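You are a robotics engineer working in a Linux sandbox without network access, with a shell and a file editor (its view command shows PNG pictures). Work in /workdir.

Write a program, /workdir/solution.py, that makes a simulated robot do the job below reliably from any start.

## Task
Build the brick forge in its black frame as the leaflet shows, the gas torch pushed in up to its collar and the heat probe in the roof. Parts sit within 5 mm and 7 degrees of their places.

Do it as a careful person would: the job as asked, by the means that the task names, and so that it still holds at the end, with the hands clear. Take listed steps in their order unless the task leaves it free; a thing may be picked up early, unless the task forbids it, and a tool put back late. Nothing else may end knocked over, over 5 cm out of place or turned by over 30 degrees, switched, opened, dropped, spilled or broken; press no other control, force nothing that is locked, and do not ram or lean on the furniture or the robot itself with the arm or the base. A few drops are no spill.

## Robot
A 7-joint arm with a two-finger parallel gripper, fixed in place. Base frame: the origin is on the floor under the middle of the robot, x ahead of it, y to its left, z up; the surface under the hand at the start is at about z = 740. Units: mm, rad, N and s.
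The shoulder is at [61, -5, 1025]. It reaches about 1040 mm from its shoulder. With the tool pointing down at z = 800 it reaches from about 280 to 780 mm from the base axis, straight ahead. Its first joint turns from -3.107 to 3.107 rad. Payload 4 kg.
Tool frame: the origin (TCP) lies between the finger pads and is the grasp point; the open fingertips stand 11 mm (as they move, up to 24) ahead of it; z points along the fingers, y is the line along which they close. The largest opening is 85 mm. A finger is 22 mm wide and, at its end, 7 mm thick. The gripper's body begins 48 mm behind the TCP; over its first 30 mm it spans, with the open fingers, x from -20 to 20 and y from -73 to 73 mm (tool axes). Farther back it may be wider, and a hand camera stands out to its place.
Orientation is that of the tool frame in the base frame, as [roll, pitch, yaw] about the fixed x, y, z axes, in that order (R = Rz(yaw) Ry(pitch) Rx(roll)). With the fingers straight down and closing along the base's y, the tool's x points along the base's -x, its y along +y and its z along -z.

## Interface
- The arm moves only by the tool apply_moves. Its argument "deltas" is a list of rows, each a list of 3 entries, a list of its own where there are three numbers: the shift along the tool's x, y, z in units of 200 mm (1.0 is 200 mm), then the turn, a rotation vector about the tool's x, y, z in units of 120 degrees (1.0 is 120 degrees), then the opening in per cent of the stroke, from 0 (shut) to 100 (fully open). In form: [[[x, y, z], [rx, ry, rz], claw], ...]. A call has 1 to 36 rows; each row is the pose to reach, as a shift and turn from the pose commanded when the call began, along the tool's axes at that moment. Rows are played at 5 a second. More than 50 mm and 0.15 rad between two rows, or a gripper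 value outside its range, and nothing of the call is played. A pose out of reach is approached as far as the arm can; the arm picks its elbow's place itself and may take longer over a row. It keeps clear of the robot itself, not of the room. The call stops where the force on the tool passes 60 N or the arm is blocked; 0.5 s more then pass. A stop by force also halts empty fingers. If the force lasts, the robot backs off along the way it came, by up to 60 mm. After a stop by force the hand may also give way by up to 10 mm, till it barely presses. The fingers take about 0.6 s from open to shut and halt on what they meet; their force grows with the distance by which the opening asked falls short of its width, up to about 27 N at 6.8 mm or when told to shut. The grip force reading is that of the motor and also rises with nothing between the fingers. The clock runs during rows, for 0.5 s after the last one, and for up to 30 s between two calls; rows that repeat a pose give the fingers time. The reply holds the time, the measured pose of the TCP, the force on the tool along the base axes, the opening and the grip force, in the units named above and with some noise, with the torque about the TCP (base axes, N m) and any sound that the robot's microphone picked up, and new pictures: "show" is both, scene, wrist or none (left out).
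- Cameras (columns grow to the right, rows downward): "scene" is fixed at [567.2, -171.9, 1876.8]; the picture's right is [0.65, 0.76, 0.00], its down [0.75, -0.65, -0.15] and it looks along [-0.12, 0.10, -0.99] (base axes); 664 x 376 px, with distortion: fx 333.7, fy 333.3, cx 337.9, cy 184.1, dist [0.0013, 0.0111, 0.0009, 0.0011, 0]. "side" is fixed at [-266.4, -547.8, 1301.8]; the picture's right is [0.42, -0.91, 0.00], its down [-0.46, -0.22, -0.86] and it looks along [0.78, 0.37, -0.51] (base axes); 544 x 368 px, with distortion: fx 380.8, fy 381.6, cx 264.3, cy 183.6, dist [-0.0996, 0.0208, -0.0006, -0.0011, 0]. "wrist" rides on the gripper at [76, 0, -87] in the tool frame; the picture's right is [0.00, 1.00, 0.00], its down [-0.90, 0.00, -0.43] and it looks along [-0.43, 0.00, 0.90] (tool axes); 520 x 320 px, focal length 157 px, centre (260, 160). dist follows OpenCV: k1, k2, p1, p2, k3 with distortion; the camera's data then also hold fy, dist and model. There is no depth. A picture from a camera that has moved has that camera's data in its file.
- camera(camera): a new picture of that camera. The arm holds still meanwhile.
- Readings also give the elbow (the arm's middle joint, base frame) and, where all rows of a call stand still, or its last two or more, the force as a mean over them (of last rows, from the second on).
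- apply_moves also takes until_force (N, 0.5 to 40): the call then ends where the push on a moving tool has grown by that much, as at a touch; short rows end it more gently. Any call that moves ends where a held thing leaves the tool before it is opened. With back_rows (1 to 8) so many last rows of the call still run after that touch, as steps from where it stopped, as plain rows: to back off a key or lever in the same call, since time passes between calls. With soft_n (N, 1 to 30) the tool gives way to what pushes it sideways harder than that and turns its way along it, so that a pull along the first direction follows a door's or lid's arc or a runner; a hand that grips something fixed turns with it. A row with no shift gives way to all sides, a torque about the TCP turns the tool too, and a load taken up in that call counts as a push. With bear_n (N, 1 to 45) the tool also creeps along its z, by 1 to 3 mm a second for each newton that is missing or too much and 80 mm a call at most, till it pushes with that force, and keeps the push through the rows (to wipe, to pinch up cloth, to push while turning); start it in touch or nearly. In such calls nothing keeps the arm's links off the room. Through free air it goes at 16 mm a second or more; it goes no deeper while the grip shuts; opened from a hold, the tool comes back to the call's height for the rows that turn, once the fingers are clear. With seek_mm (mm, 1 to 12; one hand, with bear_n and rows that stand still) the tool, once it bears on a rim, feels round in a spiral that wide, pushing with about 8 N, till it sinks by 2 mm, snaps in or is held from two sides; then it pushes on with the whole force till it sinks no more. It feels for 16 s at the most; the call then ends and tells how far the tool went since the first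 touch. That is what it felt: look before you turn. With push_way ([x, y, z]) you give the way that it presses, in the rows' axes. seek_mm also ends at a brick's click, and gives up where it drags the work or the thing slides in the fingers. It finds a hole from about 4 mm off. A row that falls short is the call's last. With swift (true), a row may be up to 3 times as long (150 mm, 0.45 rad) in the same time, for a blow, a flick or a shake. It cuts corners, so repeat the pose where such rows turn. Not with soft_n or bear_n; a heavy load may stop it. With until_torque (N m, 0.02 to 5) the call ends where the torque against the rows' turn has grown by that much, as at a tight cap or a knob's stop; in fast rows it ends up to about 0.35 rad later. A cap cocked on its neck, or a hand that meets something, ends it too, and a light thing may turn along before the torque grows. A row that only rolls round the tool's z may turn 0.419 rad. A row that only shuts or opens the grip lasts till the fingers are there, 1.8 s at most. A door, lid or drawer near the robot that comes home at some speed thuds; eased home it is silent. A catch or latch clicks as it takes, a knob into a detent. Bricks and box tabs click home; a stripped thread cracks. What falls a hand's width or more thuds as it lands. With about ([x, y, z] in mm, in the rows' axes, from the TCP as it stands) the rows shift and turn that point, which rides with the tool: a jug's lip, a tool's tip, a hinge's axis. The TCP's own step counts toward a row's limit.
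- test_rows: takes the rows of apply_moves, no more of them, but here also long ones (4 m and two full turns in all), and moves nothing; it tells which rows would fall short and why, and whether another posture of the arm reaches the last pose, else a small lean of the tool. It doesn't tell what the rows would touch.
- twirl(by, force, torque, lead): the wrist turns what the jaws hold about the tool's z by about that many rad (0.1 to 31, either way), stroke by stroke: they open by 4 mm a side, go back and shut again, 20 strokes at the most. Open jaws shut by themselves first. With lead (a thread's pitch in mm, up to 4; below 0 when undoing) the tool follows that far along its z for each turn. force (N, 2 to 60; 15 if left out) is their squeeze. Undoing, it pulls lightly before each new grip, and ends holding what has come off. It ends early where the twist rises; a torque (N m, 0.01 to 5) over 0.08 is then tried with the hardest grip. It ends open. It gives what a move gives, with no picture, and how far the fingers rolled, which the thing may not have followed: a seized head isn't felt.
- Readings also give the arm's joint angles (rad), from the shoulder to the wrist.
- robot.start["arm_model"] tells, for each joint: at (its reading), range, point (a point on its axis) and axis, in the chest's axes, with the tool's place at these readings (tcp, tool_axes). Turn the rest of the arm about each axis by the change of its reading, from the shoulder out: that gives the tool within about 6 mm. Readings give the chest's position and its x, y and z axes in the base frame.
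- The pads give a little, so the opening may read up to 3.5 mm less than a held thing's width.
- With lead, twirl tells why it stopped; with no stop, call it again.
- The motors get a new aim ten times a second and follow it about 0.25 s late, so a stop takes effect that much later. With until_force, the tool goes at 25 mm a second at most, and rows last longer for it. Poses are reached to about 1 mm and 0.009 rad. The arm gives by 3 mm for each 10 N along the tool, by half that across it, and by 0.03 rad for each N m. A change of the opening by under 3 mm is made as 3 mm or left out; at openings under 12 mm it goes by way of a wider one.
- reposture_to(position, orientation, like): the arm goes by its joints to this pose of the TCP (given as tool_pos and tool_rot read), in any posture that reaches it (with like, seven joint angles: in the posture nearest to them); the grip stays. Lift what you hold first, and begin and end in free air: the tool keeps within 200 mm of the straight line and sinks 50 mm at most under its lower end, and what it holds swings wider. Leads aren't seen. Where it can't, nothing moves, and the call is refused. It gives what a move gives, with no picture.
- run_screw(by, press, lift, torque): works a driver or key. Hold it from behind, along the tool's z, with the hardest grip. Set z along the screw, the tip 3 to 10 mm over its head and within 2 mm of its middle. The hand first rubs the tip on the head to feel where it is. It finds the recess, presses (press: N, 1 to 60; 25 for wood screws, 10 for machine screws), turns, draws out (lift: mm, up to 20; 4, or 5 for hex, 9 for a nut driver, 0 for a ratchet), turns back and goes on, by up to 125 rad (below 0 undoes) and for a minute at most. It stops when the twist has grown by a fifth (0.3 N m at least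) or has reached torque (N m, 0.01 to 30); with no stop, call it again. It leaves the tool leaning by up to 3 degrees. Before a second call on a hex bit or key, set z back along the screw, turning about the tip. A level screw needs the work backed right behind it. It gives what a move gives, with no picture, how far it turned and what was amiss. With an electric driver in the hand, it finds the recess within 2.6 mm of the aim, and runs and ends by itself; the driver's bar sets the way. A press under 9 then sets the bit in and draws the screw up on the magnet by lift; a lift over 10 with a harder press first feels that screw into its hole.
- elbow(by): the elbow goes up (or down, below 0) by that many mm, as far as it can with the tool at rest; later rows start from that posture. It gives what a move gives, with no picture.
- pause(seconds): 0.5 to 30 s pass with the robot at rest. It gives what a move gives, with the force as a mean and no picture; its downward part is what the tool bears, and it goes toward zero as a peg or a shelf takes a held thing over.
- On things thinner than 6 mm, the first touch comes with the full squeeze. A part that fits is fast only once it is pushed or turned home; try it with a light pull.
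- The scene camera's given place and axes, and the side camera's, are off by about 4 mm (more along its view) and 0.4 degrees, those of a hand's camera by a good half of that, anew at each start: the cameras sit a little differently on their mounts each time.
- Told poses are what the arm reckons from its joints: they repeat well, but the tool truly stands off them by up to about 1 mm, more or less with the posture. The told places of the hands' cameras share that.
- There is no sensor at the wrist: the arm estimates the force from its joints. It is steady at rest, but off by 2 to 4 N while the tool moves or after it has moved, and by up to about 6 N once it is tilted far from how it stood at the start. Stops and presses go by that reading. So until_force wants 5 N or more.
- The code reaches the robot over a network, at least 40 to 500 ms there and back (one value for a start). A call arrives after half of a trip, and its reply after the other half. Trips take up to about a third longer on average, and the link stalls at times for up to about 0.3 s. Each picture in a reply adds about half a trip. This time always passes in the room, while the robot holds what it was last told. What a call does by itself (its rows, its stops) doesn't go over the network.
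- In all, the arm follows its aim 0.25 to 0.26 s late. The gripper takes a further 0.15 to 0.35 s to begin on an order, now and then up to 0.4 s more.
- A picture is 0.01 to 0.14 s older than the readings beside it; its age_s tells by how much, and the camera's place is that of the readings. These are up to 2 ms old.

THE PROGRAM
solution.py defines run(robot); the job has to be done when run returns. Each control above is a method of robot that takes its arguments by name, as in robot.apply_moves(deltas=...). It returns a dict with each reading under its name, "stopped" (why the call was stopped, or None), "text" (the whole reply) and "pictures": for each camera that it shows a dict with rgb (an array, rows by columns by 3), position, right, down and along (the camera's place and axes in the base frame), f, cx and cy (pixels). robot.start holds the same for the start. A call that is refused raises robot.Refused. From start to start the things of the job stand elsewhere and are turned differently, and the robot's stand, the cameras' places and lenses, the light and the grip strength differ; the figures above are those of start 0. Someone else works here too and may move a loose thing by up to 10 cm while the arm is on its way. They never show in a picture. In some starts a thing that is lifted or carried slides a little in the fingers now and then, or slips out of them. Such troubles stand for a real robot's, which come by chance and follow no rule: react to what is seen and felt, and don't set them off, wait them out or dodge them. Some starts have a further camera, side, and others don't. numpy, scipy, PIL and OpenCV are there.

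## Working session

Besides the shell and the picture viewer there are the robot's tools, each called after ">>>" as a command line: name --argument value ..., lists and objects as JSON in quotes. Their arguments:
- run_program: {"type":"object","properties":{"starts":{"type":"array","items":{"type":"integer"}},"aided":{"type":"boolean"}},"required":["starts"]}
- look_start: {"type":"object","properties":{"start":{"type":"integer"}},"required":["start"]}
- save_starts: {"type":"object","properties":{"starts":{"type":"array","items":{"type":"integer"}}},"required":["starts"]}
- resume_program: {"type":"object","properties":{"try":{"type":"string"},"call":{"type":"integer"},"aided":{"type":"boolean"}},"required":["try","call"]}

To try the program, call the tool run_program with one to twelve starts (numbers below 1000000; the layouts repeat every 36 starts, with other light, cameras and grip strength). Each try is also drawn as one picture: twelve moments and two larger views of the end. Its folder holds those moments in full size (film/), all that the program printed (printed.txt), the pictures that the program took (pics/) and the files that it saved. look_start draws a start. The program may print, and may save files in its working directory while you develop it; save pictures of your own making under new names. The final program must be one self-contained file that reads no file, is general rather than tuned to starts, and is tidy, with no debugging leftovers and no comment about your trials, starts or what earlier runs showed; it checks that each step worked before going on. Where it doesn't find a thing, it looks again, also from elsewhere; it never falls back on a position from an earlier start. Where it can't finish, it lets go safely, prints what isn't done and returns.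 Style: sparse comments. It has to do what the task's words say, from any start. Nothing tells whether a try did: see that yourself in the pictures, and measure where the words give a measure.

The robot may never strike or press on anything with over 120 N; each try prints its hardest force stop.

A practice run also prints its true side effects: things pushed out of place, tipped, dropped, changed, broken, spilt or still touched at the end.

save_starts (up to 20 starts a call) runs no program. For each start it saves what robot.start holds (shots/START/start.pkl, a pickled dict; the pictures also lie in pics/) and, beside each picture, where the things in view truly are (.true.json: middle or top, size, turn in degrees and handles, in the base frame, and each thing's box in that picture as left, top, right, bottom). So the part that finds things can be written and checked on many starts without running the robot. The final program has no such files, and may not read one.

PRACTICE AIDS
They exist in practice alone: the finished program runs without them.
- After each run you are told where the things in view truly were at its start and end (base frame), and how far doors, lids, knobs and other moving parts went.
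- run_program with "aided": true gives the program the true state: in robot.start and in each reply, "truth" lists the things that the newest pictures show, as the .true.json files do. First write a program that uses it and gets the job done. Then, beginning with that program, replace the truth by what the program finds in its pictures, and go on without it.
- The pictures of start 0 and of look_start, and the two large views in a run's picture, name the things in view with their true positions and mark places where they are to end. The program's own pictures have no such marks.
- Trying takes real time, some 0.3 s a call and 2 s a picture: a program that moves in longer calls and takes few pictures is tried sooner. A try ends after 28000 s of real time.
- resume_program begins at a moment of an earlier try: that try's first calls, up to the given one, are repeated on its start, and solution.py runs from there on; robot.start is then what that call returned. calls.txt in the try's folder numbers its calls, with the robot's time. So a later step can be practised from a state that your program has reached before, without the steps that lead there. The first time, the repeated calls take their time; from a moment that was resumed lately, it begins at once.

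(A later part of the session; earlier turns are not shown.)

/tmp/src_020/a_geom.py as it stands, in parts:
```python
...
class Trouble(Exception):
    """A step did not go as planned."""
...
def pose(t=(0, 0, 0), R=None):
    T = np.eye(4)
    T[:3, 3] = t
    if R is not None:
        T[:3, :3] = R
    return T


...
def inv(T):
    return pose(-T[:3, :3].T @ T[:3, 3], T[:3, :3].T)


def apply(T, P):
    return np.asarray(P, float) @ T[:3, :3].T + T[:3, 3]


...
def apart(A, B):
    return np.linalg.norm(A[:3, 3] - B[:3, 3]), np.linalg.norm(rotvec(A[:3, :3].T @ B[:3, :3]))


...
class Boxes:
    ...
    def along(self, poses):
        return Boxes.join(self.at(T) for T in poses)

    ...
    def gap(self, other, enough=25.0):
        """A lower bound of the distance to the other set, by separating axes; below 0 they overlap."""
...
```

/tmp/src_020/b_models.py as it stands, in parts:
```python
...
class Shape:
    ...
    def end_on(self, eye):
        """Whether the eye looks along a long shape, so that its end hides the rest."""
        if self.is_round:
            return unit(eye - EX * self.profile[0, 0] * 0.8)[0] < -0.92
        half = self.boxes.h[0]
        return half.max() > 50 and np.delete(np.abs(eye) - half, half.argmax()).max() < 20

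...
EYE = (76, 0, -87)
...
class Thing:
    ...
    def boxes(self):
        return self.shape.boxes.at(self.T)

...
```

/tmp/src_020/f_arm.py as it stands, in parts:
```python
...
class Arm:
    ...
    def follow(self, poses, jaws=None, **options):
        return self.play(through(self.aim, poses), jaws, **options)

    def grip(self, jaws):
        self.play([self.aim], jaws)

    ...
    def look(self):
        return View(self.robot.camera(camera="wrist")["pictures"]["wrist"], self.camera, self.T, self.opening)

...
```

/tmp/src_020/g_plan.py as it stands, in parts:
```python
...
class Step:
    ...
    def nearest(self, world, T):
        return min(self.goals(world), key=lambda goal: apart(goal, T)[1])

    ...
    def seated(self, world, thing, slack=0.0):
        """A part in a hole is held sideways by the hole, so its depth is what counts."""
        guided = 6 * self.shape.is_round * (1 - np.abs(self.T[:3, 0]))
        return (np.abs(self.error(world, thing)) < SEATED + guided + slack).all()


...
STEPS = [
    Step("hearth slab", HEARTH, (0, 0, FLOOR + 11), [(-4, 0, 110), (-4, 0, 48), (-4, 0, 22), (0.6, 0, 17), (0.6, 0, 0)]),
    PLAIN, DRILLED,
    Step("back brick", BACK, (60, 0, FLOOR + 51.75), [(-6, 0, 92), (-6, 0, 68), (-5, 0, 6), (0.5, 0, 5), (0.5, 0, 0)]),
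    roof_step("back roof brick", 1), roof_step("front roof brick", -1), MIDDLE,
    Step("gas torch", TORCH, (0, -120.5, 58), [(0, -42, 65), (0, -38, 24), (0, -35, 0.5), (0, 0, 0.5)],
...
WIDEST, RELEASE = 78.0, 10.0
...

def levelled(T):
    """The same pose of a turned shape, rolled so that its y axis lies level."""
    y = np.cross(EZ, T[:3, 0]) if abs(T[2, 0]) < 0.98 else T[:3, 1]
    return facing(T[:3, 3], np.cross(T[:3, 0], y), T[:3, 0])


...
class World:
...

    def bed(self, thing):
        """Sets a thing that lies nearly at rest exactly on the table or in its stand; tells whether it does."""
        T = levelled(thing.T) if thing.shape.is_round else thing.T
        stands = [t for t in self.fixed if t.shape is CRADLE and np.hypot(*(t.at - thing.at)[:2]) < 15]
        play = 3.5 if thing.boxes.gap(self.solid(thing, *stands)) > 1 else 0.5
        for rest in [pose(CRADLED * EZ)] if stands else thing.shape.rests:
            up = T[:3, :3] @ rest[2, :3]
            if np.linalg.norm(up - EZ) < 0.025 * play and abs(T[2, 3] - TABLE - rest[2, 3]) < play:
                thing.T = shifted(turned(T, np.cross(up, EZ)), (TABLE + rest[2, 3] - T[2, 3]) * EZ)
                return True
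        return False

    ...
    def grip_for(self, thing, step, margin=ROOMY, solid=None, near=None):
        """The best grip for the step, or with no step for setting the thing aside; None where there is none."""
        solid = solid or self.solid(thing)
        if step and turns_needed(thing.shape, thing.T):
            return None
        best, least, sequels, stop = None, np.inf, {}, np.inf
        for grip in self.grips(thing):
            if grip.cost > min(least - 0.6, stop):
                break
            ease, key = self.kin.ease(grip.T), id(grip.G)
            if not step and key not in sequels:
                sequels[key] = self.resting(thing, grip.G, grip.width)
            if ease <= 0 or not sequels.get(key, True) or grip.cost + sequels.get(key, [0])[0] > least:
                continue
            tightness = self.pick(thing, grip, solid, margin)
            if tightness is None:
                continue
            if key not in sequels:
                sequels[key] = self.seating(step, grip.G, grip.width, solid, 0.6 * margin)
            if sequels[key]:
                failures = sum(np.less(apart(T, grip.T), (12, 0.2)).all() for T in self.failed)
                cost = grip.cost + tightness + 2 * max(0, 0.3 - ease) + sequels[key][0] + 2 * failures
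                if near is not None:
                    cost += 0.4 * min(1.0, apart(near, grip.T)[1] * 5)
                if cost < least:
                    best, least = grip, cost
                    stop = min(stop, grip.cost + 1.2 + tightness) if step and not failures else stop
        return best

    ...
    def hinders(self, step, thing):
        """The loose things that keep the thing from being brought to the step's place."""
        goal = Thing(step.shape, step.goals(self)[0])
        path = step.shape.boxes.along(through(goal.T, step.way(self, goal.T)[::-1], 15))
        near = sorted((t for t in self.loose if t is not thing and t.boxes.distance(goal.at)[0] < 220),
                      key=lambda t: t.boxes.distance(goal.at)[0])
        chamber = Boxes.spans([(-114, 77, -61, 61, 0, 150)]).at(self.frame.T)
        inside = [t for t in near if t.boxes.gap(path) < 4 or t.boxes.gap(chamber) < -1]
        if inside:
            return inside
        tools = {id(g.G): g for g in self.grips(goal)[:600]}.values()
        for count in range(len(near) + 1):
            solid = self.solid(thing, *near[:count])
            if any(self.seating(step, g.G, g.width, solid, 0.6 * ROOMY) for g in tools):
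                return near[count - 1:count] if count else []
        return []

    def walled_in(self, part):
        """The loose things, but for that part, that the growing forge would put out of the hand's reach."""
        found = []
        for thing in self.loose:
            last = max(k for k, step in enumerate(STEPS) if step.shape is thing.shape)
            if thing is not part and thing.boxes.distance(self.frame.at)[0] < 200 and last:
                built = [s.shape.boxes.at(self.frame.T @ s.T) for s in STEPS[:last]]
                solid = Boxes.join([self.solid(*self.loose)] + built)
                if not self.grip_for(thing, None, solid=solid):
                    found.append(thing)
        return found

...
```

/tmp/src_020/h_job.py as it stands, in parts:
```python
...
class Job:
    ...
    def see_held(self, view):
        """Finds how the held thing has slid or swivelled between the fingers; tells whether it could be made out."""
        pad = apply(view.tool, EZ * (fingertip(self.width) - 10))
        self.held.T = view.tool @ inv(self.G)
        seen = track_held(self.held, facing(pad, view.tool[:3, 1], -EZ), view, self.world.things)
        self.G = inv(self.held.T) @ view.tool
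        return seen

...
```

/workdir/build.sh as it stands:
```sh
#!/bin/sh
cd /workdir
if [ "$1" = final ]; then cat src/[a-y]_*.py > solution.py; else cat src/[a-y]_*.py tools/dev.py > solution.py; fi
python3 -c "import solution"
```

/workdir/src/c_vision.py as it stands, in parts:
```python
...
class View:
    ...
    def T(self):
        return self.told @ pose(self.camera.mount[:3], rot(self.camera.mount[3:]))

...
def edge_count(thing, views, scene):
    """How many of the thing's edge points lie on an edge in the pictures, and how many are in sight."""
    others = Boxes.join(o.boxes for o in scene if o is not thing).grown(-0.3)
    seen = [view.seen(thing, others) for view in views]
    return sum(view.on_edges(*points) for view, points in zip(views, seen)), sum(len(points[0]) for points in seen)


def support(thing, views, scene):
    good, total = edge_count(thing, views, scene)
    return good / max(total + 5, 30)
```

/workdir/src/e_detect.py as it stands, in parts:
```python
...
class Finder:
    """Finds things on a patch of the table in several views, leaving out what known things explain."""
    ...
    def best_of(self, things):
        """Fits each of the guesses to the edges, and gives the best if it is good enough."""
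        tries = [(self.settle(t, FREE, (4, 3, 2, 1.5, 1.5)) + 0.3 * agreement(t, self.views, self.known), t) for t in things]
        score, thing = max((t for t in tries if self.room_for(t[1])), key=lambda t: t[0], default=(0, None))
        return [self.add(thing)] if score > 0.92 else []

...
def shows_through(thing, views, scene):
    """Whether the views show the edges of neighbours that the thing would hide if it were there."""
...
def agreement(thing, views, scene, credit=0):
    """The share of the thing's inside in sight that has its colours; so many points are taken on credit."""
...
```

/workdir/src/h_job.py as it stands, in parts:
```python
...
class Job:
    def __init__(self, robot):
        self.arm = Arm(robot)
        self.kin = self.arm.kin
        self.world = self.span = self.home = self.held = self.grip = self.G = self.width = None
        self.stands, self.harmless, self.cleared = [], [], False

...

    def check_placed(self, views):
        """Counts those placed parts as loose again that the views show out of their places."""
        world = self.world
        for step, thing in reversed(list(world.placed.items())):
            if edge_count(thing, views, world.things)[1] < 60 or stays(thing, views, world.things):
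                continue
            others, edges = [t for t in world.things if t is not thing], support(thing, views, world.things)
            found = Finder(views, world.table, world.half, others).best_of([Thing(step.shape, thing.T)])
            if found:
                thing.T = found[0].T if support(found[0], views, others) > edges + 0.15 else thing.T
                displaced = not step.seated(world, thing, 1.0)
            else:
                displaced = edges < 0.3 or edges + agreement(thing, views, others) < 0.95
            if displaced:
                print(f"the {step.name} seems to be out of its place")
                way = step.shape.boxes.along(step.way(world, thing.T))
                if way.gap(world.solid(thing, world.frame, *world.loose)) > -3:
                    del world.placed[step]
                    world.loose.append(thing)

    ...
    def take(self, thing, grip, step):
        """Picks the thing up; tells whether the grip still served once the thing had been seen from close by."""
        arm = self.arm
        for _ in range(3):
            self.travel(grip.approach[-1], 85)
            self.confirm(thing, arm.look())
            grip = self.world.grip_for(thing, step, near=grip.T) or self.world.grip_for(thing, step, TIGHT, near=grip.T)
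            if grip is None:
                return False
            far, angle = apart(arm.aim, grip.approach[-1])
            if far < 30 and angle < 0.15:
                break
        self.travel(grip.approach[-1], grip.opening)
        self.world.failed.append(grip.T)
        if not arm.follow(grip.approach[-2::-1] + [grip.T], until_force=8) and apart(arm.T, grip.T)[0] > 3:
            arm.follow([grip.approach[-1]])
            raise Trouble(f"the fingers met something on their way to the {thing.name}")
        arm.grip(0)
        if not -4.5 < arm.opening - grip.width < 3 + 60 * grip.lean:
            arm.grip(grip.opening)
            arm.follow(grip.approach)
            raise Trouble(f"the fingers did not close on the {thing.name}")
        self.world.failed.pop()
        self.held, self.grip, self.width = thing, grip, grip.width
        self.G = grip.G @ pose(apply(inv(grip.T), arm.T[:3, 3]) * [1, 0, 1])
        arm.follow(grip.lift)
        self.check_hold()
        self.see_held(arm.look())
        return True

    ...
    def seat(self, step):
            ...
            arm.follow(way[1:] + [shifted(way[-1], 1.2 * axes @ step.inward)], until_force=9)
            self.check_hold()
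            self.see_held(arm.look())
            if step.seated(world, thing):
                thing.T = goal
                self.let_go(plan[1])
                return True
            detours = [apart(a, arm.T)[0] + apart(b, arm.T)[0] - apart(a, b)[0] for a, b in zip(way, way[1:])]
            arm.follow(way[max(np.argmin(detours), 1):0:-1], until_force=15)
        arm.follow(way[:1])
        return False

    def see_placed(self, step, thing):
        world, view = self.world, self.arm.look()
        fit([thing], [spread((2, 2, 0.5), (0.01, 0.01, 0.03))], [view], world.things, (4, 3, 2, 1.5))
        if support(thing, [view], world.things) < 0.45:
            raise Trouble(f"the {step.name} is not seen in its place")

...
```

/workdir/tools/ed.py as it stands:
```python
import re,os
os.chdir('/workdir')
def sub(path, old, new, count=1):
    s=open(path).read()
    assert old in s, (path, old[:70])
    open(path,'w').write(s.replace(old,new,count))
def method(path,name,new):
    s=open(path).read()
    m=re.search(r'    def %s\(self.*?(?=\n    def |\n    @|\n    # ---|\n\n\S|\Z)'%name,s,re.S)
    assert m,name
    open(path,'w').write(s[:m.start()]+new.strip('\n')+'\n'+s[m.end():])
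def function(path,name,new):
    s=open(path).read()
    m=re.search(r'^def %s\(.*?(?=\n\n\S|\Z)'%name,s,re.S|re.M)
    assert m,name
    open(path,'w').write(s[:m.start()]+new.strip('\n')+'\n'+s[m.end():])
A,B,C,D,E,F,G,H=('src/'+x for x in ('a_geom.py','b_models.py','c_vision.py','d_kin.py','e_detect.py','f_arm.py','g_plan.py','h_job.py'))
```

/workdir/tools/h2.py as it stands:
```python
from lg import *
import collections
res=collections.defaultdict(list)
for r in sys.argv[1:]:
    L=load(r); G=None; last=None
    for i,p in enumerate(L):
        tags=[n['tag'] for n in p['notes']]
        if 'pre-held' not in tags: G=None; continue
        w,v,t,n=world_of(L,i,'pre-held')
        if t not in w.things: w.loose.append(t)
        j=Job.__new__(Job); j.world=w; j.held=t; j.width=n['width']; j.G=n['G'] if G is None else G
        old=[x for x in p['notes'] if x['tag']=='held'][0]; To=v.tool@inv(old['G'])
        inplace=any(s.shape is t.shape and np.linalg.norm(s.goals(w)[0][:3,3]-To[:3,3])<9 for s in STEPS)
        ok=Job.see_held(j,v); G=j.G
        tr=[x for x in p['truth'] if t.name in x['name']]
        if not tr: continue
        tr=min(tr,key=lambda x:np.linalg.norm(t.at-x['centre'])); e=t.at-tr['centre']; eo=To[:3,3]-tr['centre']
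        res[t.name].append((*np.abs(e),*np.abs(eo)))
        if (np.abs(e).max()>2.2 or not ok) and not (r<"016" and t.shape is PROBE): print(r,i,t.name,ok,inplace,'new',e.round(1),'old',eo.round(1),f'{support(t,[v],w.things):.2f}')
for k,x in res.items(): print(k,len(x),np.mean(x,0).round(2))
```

```bash
cd /workdir/tools && cat /tmp/a.txt; python3 - <<'EOF'
from ed import *
sub(H,'''        self.world.failed.pop()
        self.held, self.grip, self.width = thing, grip, grip.width
        self.G = grip.G @ pose(apply(inv(grip.T), arm.T[:3, 3]) * [1, 0, 1])
        arm.follow(grip.lift)
''','''        self.held, self.grip, self.width, before = thing, grip, grip.width, thing.T
        self.G = grip.G @ pose(apply(inv(grip.T), arm.T[:3, 3]) * [1, 0, 1])
        doubted = any(np.linalg.norm(thing.at - T[:3, 3]) < 15 for T in self.doubts)
        if not (self.see_held(arm.look()) or doubted) or apart(self.G, grip.G)[0] > 12:
            self.doubts.append(before)
            self.let_go(grip.approach, grip.opening)
            raise Trouble(f"the {thing.name} is not between the fingers as it should be")
        self.world.failed.pop()
        arm.follow(grip.lift)
''')
sub(H,"self.stands, self.harmless, self.cleared = [], [], False","self.stands, self.harmless, self.doubts, self.cleared = [], [], [], False")
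method(H,'let_go','''
    def let_go(self, out, opening=None):
        self.held = None
        self.arm.grip(opening or self.width + RELEASE)
        self.arm.follow(out)
''')
sub(H,'''            arm.follow(way[max(np.argmin(detours), 1):0:-1], until_force=15)
        arm.follow(way[:1])
        return False
''','''            arm.follow(way[max(np.argmin(detours), 1):0:-1], until_force=15)
        arm.follow(way[:1])
        if plan:
            raise Trouble(f"the {step.name} does not go into its place")
        return False
''')
sub(H,'''        if support(thing, [view], world.things) < 0.45:
''','''        if support(thing, [view], world.things) < 0.45 or shows_through(thing, [view], world.things):
''')
method(H,'check_placed','''
    def check_placed(self, views):
        """Counts those placed parts as loose again that the views show out of their places."""
        world = self.world
        for step, thing in reversed(list(world.placed.items())):
            if step not in world.placed or edge_count(thing, views, world.things)[1] < 60:
                continue
            others, edges = [t for t in world.things if t is not thing], support(thing, views, world.things)
            found = Finder(views, world.table, world.half, others).best_of([Thing(step.shape, thing.T)])
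            if found and support(found[0], views, others) > edges + 0.08:
                thing.T = found[0].T
            faint = not found and (edges < 0.3 or edges + agreement(thing, views, others) < 0.95)
            if not step.seated(world, thing, 1.0) or shows_through(thing, views, others) \\
                    or (faint and not world.covering(step)):
                print(f"the {step.name} is out of its place")
                world.unplace(step)
''')
sub(G,'''    def bed(self, thing):''','''    def covering(self, step):
        """The later steps whose parts stand in the way of this one's."""
        way = self.placed[step].shape.boxes.along(step.way(self, step.nearest(self, self.placed[step].T)))
        return [s for s in STEPS[STEPS.index(step) + 1:] if s in self.placed and way.gap(self.placed[s].boxes) < -0.8]

    def unplace(self, step):
        for later in self.covering(step):
            if later in self.placed:
                self.unplace(later)
        self.loose.append(self.placed.pop(step))

    def bed(self, thing):''')
sub(G,'''        if inside:
            return inside
''','''        if inside:
            return sorted(inside, key=lambda t: -last_step(t.shape))
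''')
sub(G,"last = max(k for k, step in enumerate(STEPS) if step.shape is thing.shape)","last = last_step(thing.shape)")
sub(G,'''def levelled(T):''','''def last_step(shape):
    return max(k for k, step in enumerate(STEPS) if step.shape is shape)


def levelled(T):''')
sub(G,'''            if ease <= 0 or not sequels.get(key, True) or grip.cost + sequels.get(key, [0])[0] > least:
''','''            if step and step.shape.is_round and step.shape.end_on(apply(grip.G, EYE)):
                continue
            if ease <= 0 or not sequels.get(key, True) or grip.cost + sequels.get(key, [0])[0] > least:
''')
EOF
grep -n "end_on" -r ../src
```

```text
../src/b_models.py:31:    def end_on(self, eye):
../src/g_plan.py:228:                    base = cost + 2.5 * thing.shape.end_on(apply(G, EYE))
../src/g_plan.py:314:            if step and step.shape.is_round and step.shape.end_on(apply(grip.G, EYE)):
```

```bash
cd /workdir/tools && python3 - <<'EOF'
from ed import *
s=open(H).read()
a=s.index("        self.held, self.grip, self.width, before = thing, grip"); b=s.index("        self.world.failed.pop()\n        arm.follow(grip.lift)")
s=s[:a]+'''        self.held, self.grip, self.width = thing, grip, grip.width
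        self.G = grip.G @ pose(apply(inv(grip.T), arm.T[:3, 3]) * [1, 0, 1])
        first_try = all(apart(T, grip.T)[0] > 40 for T in self.world.failed[:-1])
        if first_try and not grip.lean and not (self.see_held(arm.look()) and apart(self.G, grip.G)[0] < 12):
            self.let_go(grip.approach, grip.opening)
            raise Trouble(f"the {thing.name} is not between the fingers as it should be")
'''+s[b:]
s=s.replace("self.stands, self.harmless, self.doubts, self.cleared = [], [], [], False","self.stands, self.harmless, self.cleared = [], [], False")
open(H,'w').write(s)
EOF
cd .. && ./build.sh; cat /tmp/a.txt; ps aux | grep h2.py | head
```

```text
agent     6270  0.0  0.0   4320  2644 ?        S    21:27   0:00 grep h2.py
```

```bash
pkill -f h2.py; cd /workdir/tools && sed -i 's/for i,p in enumerate(L):/for i,p in enumerate(L[:45 if "start30" in r else None]):/; s/print(r,i,t.name,ok,/print(r,i,t.name,ok,/' h2.py && (timeout 280 python3 -u h2.py 020_start30 020_start16 > /tmp/a.txt 2>&1 & timeout 280 python3 -u h2.py 020_start23 020_start21 > /tmp/b.txt 2>&1; wait); cat /tmp/a.txt /tmp/b.txt
```

```text
020_start30 29 roof brick False False new [-7.8 63.3  0. ] old [-7.8 63.4  1.7] 0.55
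020_start30 30 roof brick True False new [-0.9 64.6 -3.2] old [-0.9 66.  -3.5] 0.61
020_start30 31 roof brick True True new [  0.1  63.1 -15.1] old [  0.2  63.3 -14.8] 0.65
020_start16 52 heat probe True False new [-0.7  5.6  4.4] old [-0.7  5.6  4.4] 0.76
020_start16 53 heat probe True False new [-1.3  2.8 -3.7] old [-1.3  2.8 -3.7] 0.81
020_start16 54 heat probe True False new [-1.4  2.3 -3. ] old [-1.4  2.3 -3. ] 0.86
020_start16 55 heat probe True False new [-1.1  2.7 -3.1] old [-1.1  2.7 -3.1] 0.86
020_start16 56 heat probe True False new [-0.1  2.3 -1.9] old [-0.1  2.3 -1.9] 0.86
020_start16 57 heat probe True False new [-0.8  1.7 -2.5] old [-0.8  1.7 -2.5] 0.86
020_start16 58 heat probe True True new [-0.1  1.8 -2.2] old [-0.1  1.8 -2.2] 0.78
hearth slab 6 [0.78 0.34 0.49 0.78 0.34 0.49]
wall brick 12 [0.48 0.5  0.62 0.48 0.5  0.62]
back brick 6 [0.3  0.39 0.49 0.3  0.39 0.49]
roof brick 12 [ 1.01 16.28  1.81  1.01 16.41  1.95]
drilled roof brick 6 [0.43 0.41 0.4  0.43 0.41 0.4 ]
gas torch 6 [0.68 0.84 0.51 0.68 0.84 0.51]
heat probe 7 [0.78 2.74 2.98 0.78 2.74 2.98]
door brick 8 [0.52 0.41 0.67 0.52 0.41 0.67]
hearth slab 6 [0.77 0.34 0.71 0.77 0.34 0.71]
wall brick 13 [0.59 0.33 0.43 0.59 0.33 0.43]
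back brick 8 [0.63 0.4  0.84 0.63 0.4  0.84]
roof brick 12 [0.75 0.41 0.37 0.75 0.41 0.37]
drilled roof brick 6 [0.43 0.49 0.47 0.43 0.49 0.47]
gas torch 8 [0.35 0.53 0.94 0.35 0.53 0.94]
heat probe 8 [0.75 0.4  0.3  0.75 0.4  0.3 ]
door brick 13 [0.59 0.37 0.63 0.59 0.37 0.63]
```

>>> run_program --starts '[30,16,32,33,35,2,7,10,14,22]' --aided true

```text
start 30: the program ran to its end; ended at 460 s after 254 calls; force stops 0; side effects: none; picture: runs/021_start30/film.png
truly, at the start (base frame, mm): hearth slab middle [563.0, 337.0, 751.0], turned -80.0 degrees; plain wall brick middle [337.0, 246.0, 778.0], turned -170.0 degrees; drilled wall brick middle [371.0, 498.0, 778.0], turned -19.0 degrees; back brick middle [658.0, 264.0, 770.0], turned -176.0 degrees; roof brick middle [600.0, 487.0, 756.0], turned -144.0 degrees; door brick middle [670.0, 39.0, 781.0], turned -166.0 degrees; roof brick middle [364.0, -62.0, 756.0], turned -83.0 degrees; door brick middle [328.0, 110.0, 781.0], turned 5.0 degrees; drilled roof brick middle [650.0, -91.0, 766.0], turned 40.0 degrees; gas torch middle [441.0, -261.0, 759.0], turned -158.0 degrees; heat probe middle [672.0, 122.0, 750.0], turned 105.0 degrees
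truly, at the end (base frame, mm): hearth slab middle [525.0, 159.0, 765.0], turned -90.0 degrees; plain wall brick middle [526.0, 206.0, 798.0], turned -90.0 degrees; drilled wall brick middle [526.0, 114.0, 798.0], turned -90.0 degrees; back brick middle [586.0, 161.0, 806.0], turned 90.0 degrees; roof brick middle [472.0, 159.0, 852.0], turned 90.0 degrees; door brick middle [429.0, 120.0, 795.0], turned -90.0 degrees; roof brick middle [578.0, 160.0, 852.0], turned -90.0 degrees; door brick middle [429.0, 201.0, 795.0], turned 90.0 degrees; drilled roof brick middle [525.0, 160.0, 862.0], turned -90.0 degrees; gas torch middle [526.0, 38.0, 798.0], turned -90.0 degrees; heat probe middle [525.0, 159.0, 868.0], turned -127.0 degrees; leaflet middle [849.0, 128.0, 873.0], turned -88.0 degrees
the forge is built

start 16: the program ran to its end; ended at 548 s after 264 calls; force stops 0; side effects: none; picture: runs/021_start16/film.png
truly, at the start (base frame, mm): hearth slab middle [534.0, 326.0, 751.0], turned -94.0 degrees; plain wall brick middle [635.0, 64.0, 778.0], turned 149.0 degrees; drilled wall brick middle [543.0, 475.0, 778.0], turned -69.0 degrees; back brick middle [310.0, 324.0, 770.0], turned -98.0 degrees; roof brick middle [382.0, 460.0, 756.0], turned -107.0 degrees; door brick middle [385.0, 309.0, 781.0], turned 37.0 degrees; roof brick middle [353.0, -216.0, 756.0], turned -116.0 degrees; door brick middle [282.0, 190.0, 781.0], turned 113.0 degrees; drilled roof brick middle [385.0, -19.0, 766.0], turned -162.0 degrees; gas torch middle [445.0, -165.0, 776.0], turned -90.0 degrees; heat probe middle [302.0, 93.0, 750.0], turned 3.0 degrees
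truly, at the end (base frame, mm): hearth slab middle [476.0, 160.0, 765.0], turned -90.0 degrees; plain wall brick middle [476.0, 206.0, 798.0], turned -90.0 degrees; drilled wall brick middle [476.0, 115.0, 798.0], turned 90.0 degrees; back brick middle [536.0, 159.0, 806.0], turned 90.0 degrees; roof brick middle [528.0, 160.0, 852.0], turned -90.0 degrees; door brick middle [378.0, 120.0, 795.0], turned -90.0 degrees; roof brick middle [424.0, 160.0, 852.0], turned 90.0 degrees; door brick middle [378.0, 201.0, 795.0], turned -90.0 degrees; drilled roof brick middle [474.0, 160.0, 862.0], turned 90.0 degrees; gas torch middle [476.0, 39.0, 798.0], turned -90.0 degrees; heat probe middle [473.0, 161.0, 868.0], turned -146.0 degrees; leaflet middle [813.0, 155.0, 873.0], turned -89.0 degrees
the forge is built

start 32: the program ran to its end; ended at 551 s after 271 calls; force stops 0; side effects: none; picture: runs/021_start32/film.png
truly, at the start (base frame, mm): hearth slab middle [610.0, 307.0, 751.0], turned 65.0 degrees; plain wall brick middle [435.0, 255.0, 778.0], turned 100.0 degrees; drilled wall brick middle [599.0, 492.0, 778.0], turned 127.0 degrees; back brick middle [337.0, 177.0, 770.0], turned -26.0 degrees; roof brick middle [410.0, 516.0, 756.0], turned 56.0 degrees; door brick middle [664.0, 144.0, 781.0], turned -122.0 degrees; roof brick middle [700.0, -72.0, 756.0], turned -12.0 degrees; door brick middle [661.0, 52.0, 781.0], turned 163.0 degrees; drilled roof brick middle [614.0, -203.0, 766.0], turned -57.0 degrees; gas torch middle [332.0, -156.0, 759.0], turned -115.0 degrees; heat probe middle [422.0, -205.0, 750.0], turned 156.0 degrees
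truly, at the end (base frame, mm): hearth slab middle [526.0, 161.0, 765.0], turned 90.0 degrees; plain wall brick middle [525.0, 206.0, 798.0], turned -90.0 degrees; drilled wall brick middle [526.0, 117.0, 798.0], turned 90.0 degrees; back brick middle [586.0, 161.0, 806.0], turned 90.0 degrees; roof brick middle [473.0, 160.0, 852.0], turned 90.0 degrees; door brick middle [428.0, 201.0, 795.0], turned 90.0 degrees; roof brick middle [578.0, 161.0, 852.0], turned 90.0 degrees; door brick middle [428.0, 120.0, 795.0], turned 90.0 degrees; drilled roof brick middle [525.0, 161.0, 862.0], turned -90.0 degrees; gas torch middle [525.0, 40.0, 798.0], turned -90.0 degrees; heat probe middle [525.0, 161.0, 868.0], turned 67.0 degrees; leaflet middle [848.0, 198.0, 873.0], turned -87.0 degrees
back roof brick: something new lies near the roof brick
the forge is built

start 33: the program ran to its end; ended at 894 s after 454 calls; force stops 0; side effects: none; picture: runs/021_start33/film.png
truly, at the start (base frame, mm): hearth slab middle [618.0, -85.0, 751.0], turned 178.0 degrees; plain wall brick middle [654.0, -236.0, 778.0], turned -61.0 degrees; drilled wall brick middle [751.0, 81.0, 778.0], turned 27.0 degrees; back brick middle [418.0, -23.0, 770.0], turned -56.0 degrees; roof brick middle [567.0, 84.0, 756.0], turned 99.0 degrees; door brick middle [105.0, -344.0, 781.0], turned -75.0 degrees; roof brick middle [246.0, -258.0, 756.0], turned 93.0 degrees; door brick middle [343.0, -56.0, 781.0], turned 114.0 degrees; drilled roof brick middle [343.0, -516.0, 766.0], turned 114.0 degrees; gas torch middle [436.0, -372.0, 759.0], turned -40.0 degrees; heat probe middle [451.0, -88.0, 750.0], turned 41.0 degrees
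truly, at the end (base frame, mm): hearth slab middle [450.0, -223.0, 765.0], turned -135.0 degrees; plain wall brick middle [482.0, -191.0, 798.0], turned 45.0 degrees; drilled wall brick middle [417.0, -255.0, 798.0], turned 45.0 degrees; back brick middle [492.0, -266.0, 806.0], turned -135.0 degrees; roof brick middle [412.0, -186.0, 852.0], turned -135.0 degrees; door brick middle [353.0, -183.0, 795.0], turned -135.0 degrees; roof brick middle [486.0, -260.0, 852.0], turned 45.0 degrees; door brick middle [410.0, -126.0, 795.0], turned -135.0 degrees; drilled roof brick middle [449.0, -223.0, 862.0], turned -135.0 degrees; gas torch middle [363.0, -309.0, 798.0], turned -135.0 degrees; heat probe middle [449.0, -224.0, 868.0], turned 156.0 degrees; leaflet middle [647.0, -497.0, 873.0], turned -135.0 degrees
drilled wall: the wall brick has slipped out of the fingers
drilled wall: the wall brick has slipped out of the fingers
drilled roof brick: the drilled roof brick has slipped out of the fingers
drilled roof brick: the drilled roof brick has slipped out of the fingers
gas torch: the gas torch has slipped out of the fingers
the forge is built

start 35: the program ran to its end; ended at 642 s after 317 calls; force stops 0; side effects: none; picture: runs/021_start35/film.png
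truly, at the start (base frame, mm): hearth slab middle [454.0, 384.0, 751.0], turned 7.0 degrees; plain wall brick middle [593.0, 470.0, 778.0], turned -110.0 degrees; drilled wall brick middle [598.0, 618.0, 778.0], turned -2.0 degrees; back brick middle [655.0, 340.0, 770.0], turned 163.0 degrees; roof brick middle [556.0, 347.0, 756.0], turned 99.0 degrees; door brick middle [814.0, -61.0, 781.0], turned 103.0 degrees; roof brick middle [472.0, -195.0, 756.0], turned -156.0 degrees; door brick middle [817.0, -1.0, 781.0], turned 97.0 degrees; drilled roof brick middle [489.0, 34.0, 766.0], turned 73.0 degrees; gas torch middle [663.0, -168.0, 759.0], turned 30.0 degrees; heat probe middle [734.0, -38.0, 750.0], turned -83.0 degrees
truly, at the end (base frame, mm): hearth slab middle [625.0, 210.0, 765.0], turned -90.0 degrees; plain wall brick middle [625.0, 255.0, 798.0], turned -90.0 degrees; drilled wall brick middle [624.0, 166.0, 798.0], turned -90.0 degrees; back brick middle [686.0, 210.0, 806.0], turned 90.0 degrees; roof brick middle [678.0, 210.0, 852.0], turned 90.0 degrees; door brick middle [528.0, 170.0, 795.0], turned 90.0 degrees; roof brick middle [572.0, 210.0, 852.0], turned -90.0 degrees; door brick middle [529.0, 251.0, 795.0], turned 90.0 degrees; drilled roof brick middle [624.0, 211.0, 862.0], turned 90.0 degrees; gas torch middle [625.0, 89.0, 798.0], turned -90.0 degrees; heat probe middle [623.0, 212.0, 868.0], turned 59.0 degrees; leaflet middle [885.0, 285.0, 873.0], turned -76.0 degrees
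left door: something new lies near the door brick
left door: something new lies near the door brick
the heat probe is out of its place
the heat probe is out of its place
the heat probe is out of its place
the forge is built

start 2: the program ran to its end; ended at 1402 s after 751 calls; force stops 0; side effects: none; picture: runs/021_start2/film.png
truly, at the start (base frame, mm): hearth slab middle [377.0, 134.0, 751.0], turned -3.0 degrees; plain wall brick middle [445.0, 354.0, 778.0], turned -178.0 degrees; drilled wall brick middle [559.0, 372.0, 778.0], turned 72.0 degrees; back brick middle [485.0, 229.0, 770.0], turned -119.0 degrees; roof brick middle [614.0, 512.0, 756.0], turned 87.0 degrees; door brick middle [643.0, 219.0, 781.0], turned -115.0 degrees; roof brick middle [439.0, -263.0, 756.0], turned -45.0 degrees; door brick middle [660.0, -172.0, 781.0], turned -142.0 degrees; drilled roof brick middle [687.0, -304.0, 766.0], turned 175.0 degrees; gas torch middle [545.0, -215.0, 776.0], turned -90.0 degrees; heat probe middle [721.0, 12.0, 750.0], turned -170.0 degrees
truly, at the end (base frame, mm): hearth slab middle [576.0, 110.0, 765.0], turned 90.0 degrees; plain wall brick middle [575.0, 156.0, 798.0], turned -90.0 degrees; drilled wall brick middle [576.0, 66.0, 798.0], turned 90.0 degrees; back brick middle [636.0, 111.0, 806.0], turned -90.0 degrees; roof brick middle [628.0, 109.0, 852.0], turned 90.0 degrees; door brick middle [479.0, 151.0, 795.0], turned -90.0 degrees; roof brick middle [522.0, 111.0, 852.0], turned -90.0 degrees; door brick middle [479.0, 70.0, 795.0], turned -91.0 degrees; drilled roof brick middle [575.0, 110.0, 862.0], turned 90.0 degrees; gas torch middle [576.0, -10.0, 798.0], turned -91.0 degrees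; heat probe middle [575.0, 109.0, 868.0], turned -80.0 degrees; leaflet middle [887.0, 59.0, 873.0], turned -89.0 degrees
hearth slab: the hearth slab has slipped out of the fingers
drilled wall: the wall brick has slipped out of the fingers
drilled wall: the wall brick has slipped out of the fingers
back roof brick: the roof brick has slipped out of the fingers
drilled roof brick: the drilled roof brick has slipped out of the fingers
the plain wall is out of its place
plain wall: the back brick has slipped out of the fingers
plain wall: the plain wall does not go into its place
the forge is built

start 7: the program ran to its end; ended at 675 s after 325 calls; force stops 0; side effects: none; picture: runs/021_start7/film.png
truly, at the start (base frame, mm): hearth slab middle [441.0, 545.0, 751.0], turned -92.0 degrees; plain wall brick middle [230.0, 430.0, 778.0], turned 125.0 degrees; drilled wall brick middle [318.0, 712.0, 778.0], turned -155.0 degrees; back brick middle [287.0, 366.0, 770.0], turned 151.0 degrees; roof brick middle [156.0, 591.0, 756.0], turned 40.0 degrees; door brick middle [407.0, 148.0, 781.0], turned 97.0 degrees; roof brick middle [582.0, 30.0, 756.0], turned -10.0 degrees; door brick middle [732.0, 30.0, 781.0], turned -132.0 degrees; drilled roof brick middle [762.0, 134.0, 766.0], turned 107.0 degrees; gas torch middle [302.0, 263.0, 759.0], turned 133.0 degrees; heat probe middle [514.0, 133.0, 750.0], turned -48.0 degrees
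truly, at the end (base frame, mm): hearth slab middle [470.0, 343.0, 765.0], turned -45.0 degrees; plain wall brick middle [439.0, 376.0, 798.0], turned 135.0 degrees; drilled wall brick middle [501.0, 311.0, 798.0], turned -45.0 degrees; back brick middle [513.0, 386.0, 806.0], turned 135.0 degrees; roof brick middle [433.0, 307.0, 852.0], turned -45.0 degrees; door brick middle [373.0, 304.0, 795.0], turned 135.0 degrees; roof brick middle [507.0, 381.0, 852.0], turned 135.0 degrees; door brick middle [431.0, 246.0, 795.0], turned 135.0 degrees; drilled roof brick middle [470.0, 344.0, 862.0], turned 135.0 degrees; gas torch middle [555.0, 257.0, 798.0], turned -45.0 degrees; heat probe middle [471.0, 343.0, 868.0], turned -13.0 degrees; leaflet middle [678.0, 578.0, 873.0], turned -46.0 degrees
back roof brick: the roof brick has slipped out of the fingers
drilled roof brick: the fingers did not close on the drilled roof brick
the forge is built

start 10: the program ran to its end; ended at 666 s after 280 calls; force stops 0; side effects: none; picture: runs/021_start10/film.png
truly, at the start (base frame, mm): hearth slab middle [405.0, 267.0, 751.0], turned 98.0 degrees; plain wall brick middle [595.0, 257.0, 778.0], turned -57.0 degrees; drilled wall brick middle [524.0, 388.0, 778.0], turned 78.0 degrees; back brick middle [628.0, 155.0, 770.0], turned 4.0 degrees; roof brick middle [359.0, 499.0, 756.0], turned -56.0 degrees; door brick middle [287.0, 114.0, 781.0], turned -163.0 degrees; roof brick middle [350.0, -344.0, 756.0], turned 31.0 degrees; door brick middle [284.0, -175.0, 781.0], turned -144.0 degrees; drilled roof brick middle [537.0, -317.0, 766.0], turned 111.0 degrees; gas torch middle [392.0, -31.0, 759.0], turned 135.0 degrees; heat probe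 middle [464.0, -210.0, 754.0], turned -80.0 degrees
truly, at the end (base frame, mm): hearth slab middle [476.0, 110.0, 765.0], turned -90.0 degrees; plain wall brick middle [475.0, 156.0, 798.0], turned -90.0 degrees; drilled wall brick middle [475.0, 65.0, 798.0], turned 90.0 degrees; back brick middle [378.0, 360.0, 770.0], turned -131.0 degrees; roof brick middle [512.0, 233.0, 756.0], turned 155.0 degrees; door brick middle [287.0, 114.0, 781.0], turned -163.0 degrees; roof brick middle [350.0, -344.0, 756.0], turned 31.0 degrees; door brick middle [284.0, -175.0, 781.0], turned -144.0 degrees; drilled roof brick middle [537.0, -317.0, 766.0], turned 111.0 degrees; gas torch middle [392.0, -31.0, 759.0], turned 135.0 degrees; heat probe middle [464.0, -210.0, 754.0], turned -80.0 degrees
back roof brick: the roof brick has slipped out of the fingers
the hearth slab is out of its place
hearth slab: the hearth slab cannot be reached
hearth slab: the hearth slab cannot be reached
hearth slab: the hearth slab cannot be reached
hearth slab: the hearth slab cannot be reached
hearth slab: the hearth slab cannot be reached
hearth slab: the hearth slab cannot be reached
hearth slab: the hearth slab cannot be reached
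stopped: the hearth slab could not be placed
not done: hearth slab, back brick, back roof brick, front roof brick, drilled roof brick, gas torch, heat probe, left door, right door

start 14: the program ran to its end; ended at 513 s after 262 calls; force stops 0; side effects: none; picture: runs/021_start14/film.png
truly, at the start (base frame, mm): hearth slab middle [682.0, 251.0, 751.0], turned -170.0 degrees; plain wall brick middle [606.0, 565.0, 778.0], turned -35.0 degrees; drilled wall brick middle [435.0, 567.0, 778.0], turned 84.0 degrees; back brick middle [464.0, 400.0, 770.0], turned -96.0 degrees; roof brick middle [610.0, 415.0, 756.0], turned 176.0 degrees; door brick middle [410.0, 30.0, 781.0], turned 50.0 degrees; roof brick middle [375.0, -48.0, 756.0], turned -175.0 degrees; door brick middle [411.0, -132.0, 781.0], turned 89.0 degrees; drilled roof brick middle [661.0, -73.0, 766.0], turned -3.0 degrees; gas torch middle [533.0, 218.0, 778.0], turned 97.0 degrees; heat probe middle [670.0, 82.0, 750.0], turned 21.0 degrees
truly, at the end (base frame, mm): hearth slab middle [526.0, 260.0, 765.0], turned -90.0 degrees; plain wall brick middle [525.0, 305.0, 798.0], turned -90.0 degrees; drilled wall brick middle [526.0, 215.0, 798.0], turned 90.0 degrees; back brick middle [586.0, 260.0, 806.0], turned -90.0 degrees; roof brick middle [578.0, 260.0, 852.0], turned -90.0 degrees; door brick middle [429.0, 301.0, 795.0], turned -90.0 degrees; roof brick middle [473.0, 261.0, 852.0], turned -90.0 degrees; door brick middle [429.0, 220.0, 795.0], turned -90.0 degrees; drilled roof brick middle [526.0, 261.0, 862.0], turned 90.0 degrees; gas torch middle [525.0, 139.0, 798.0], turned -90.0 degrees; heat probe middle [526.0, 260.0, 868.0], turned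 168.0 degrees; leaflet middle [858.0, 274.0, 873.0], turned -91.0 degrees
the forge is built

start 22: the program ran to its end; ended at 554 s after 294 calls; force stops 0; side effects: none; picture: runs/021_start22/film.png
truly, at the start (base frame, mm): hearth slab middle [451.0, 678.0, 751.0], turned 109.0 degrees; plain wall brick middle [583.0, 413.0, 778.0], turned 67.0 degrees; drilled wall brick middle [348.0, 316.0, 778.0], turned 15.0 degrees; back brick middle [630.0, 265.0, 770.0], turned -72.0 degrees; roof brick middle [423.0, 531.0, 756.0], turned 140.0 degrees; door brick middle [538.0, -48.0, 781.0], turned -152.0 degrees; roof brick middle [363.0, 78.0, 756.0], turned -120.0 degrees; door brick middle [660.0, 175.0, 781.0], turned -6.0 degrees; drilled roof brick middle [632.0, -46.0, 766.0], turned -123.0 degrees; gas torch middle [491.0, 104.0, 759.0], turned -81.0 degrees; heat probe middle [547.0, -167.0, 750.0], turned 59.0 degrees
truly, at the end (base frame, mm): hearth slab middle [526.0, 261.0, 765.0], turned -90.0 degrees; plain wall brick middle [526.0, 306.0, 798.0], turned 90.0 degrees; drilled wall brick middle [526.0, 215.0, 798.0], turned 90.0 degrees; back brick middle [586.0, 261.0, 806.0], turned -90.0 degrees; roof brick middle [472.0, 260.0, 852.0], turned 90.0 degrees; door brick middle [429.0, 220.0, 795.0], turned 90.0 degrees; roof brick middle [578.0, 260.0, 852.0], turned -90.0 degrees; door brick middle [429.0, 301.0, 795.0], turned -90.0 degrees; drilled roof brick middle [525.0, 262.0, 862.0], turned 90.0 degrees; gas torch middle [526.0, 139.0, 798.0], turned -90.0 degrees; heat probe middle [526.0, 263.0, 868.0], turned 172.0 degrees; leaflet middle [808.0, 230.0, 873.0], turned -88.0 degrees
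the forge is built
```

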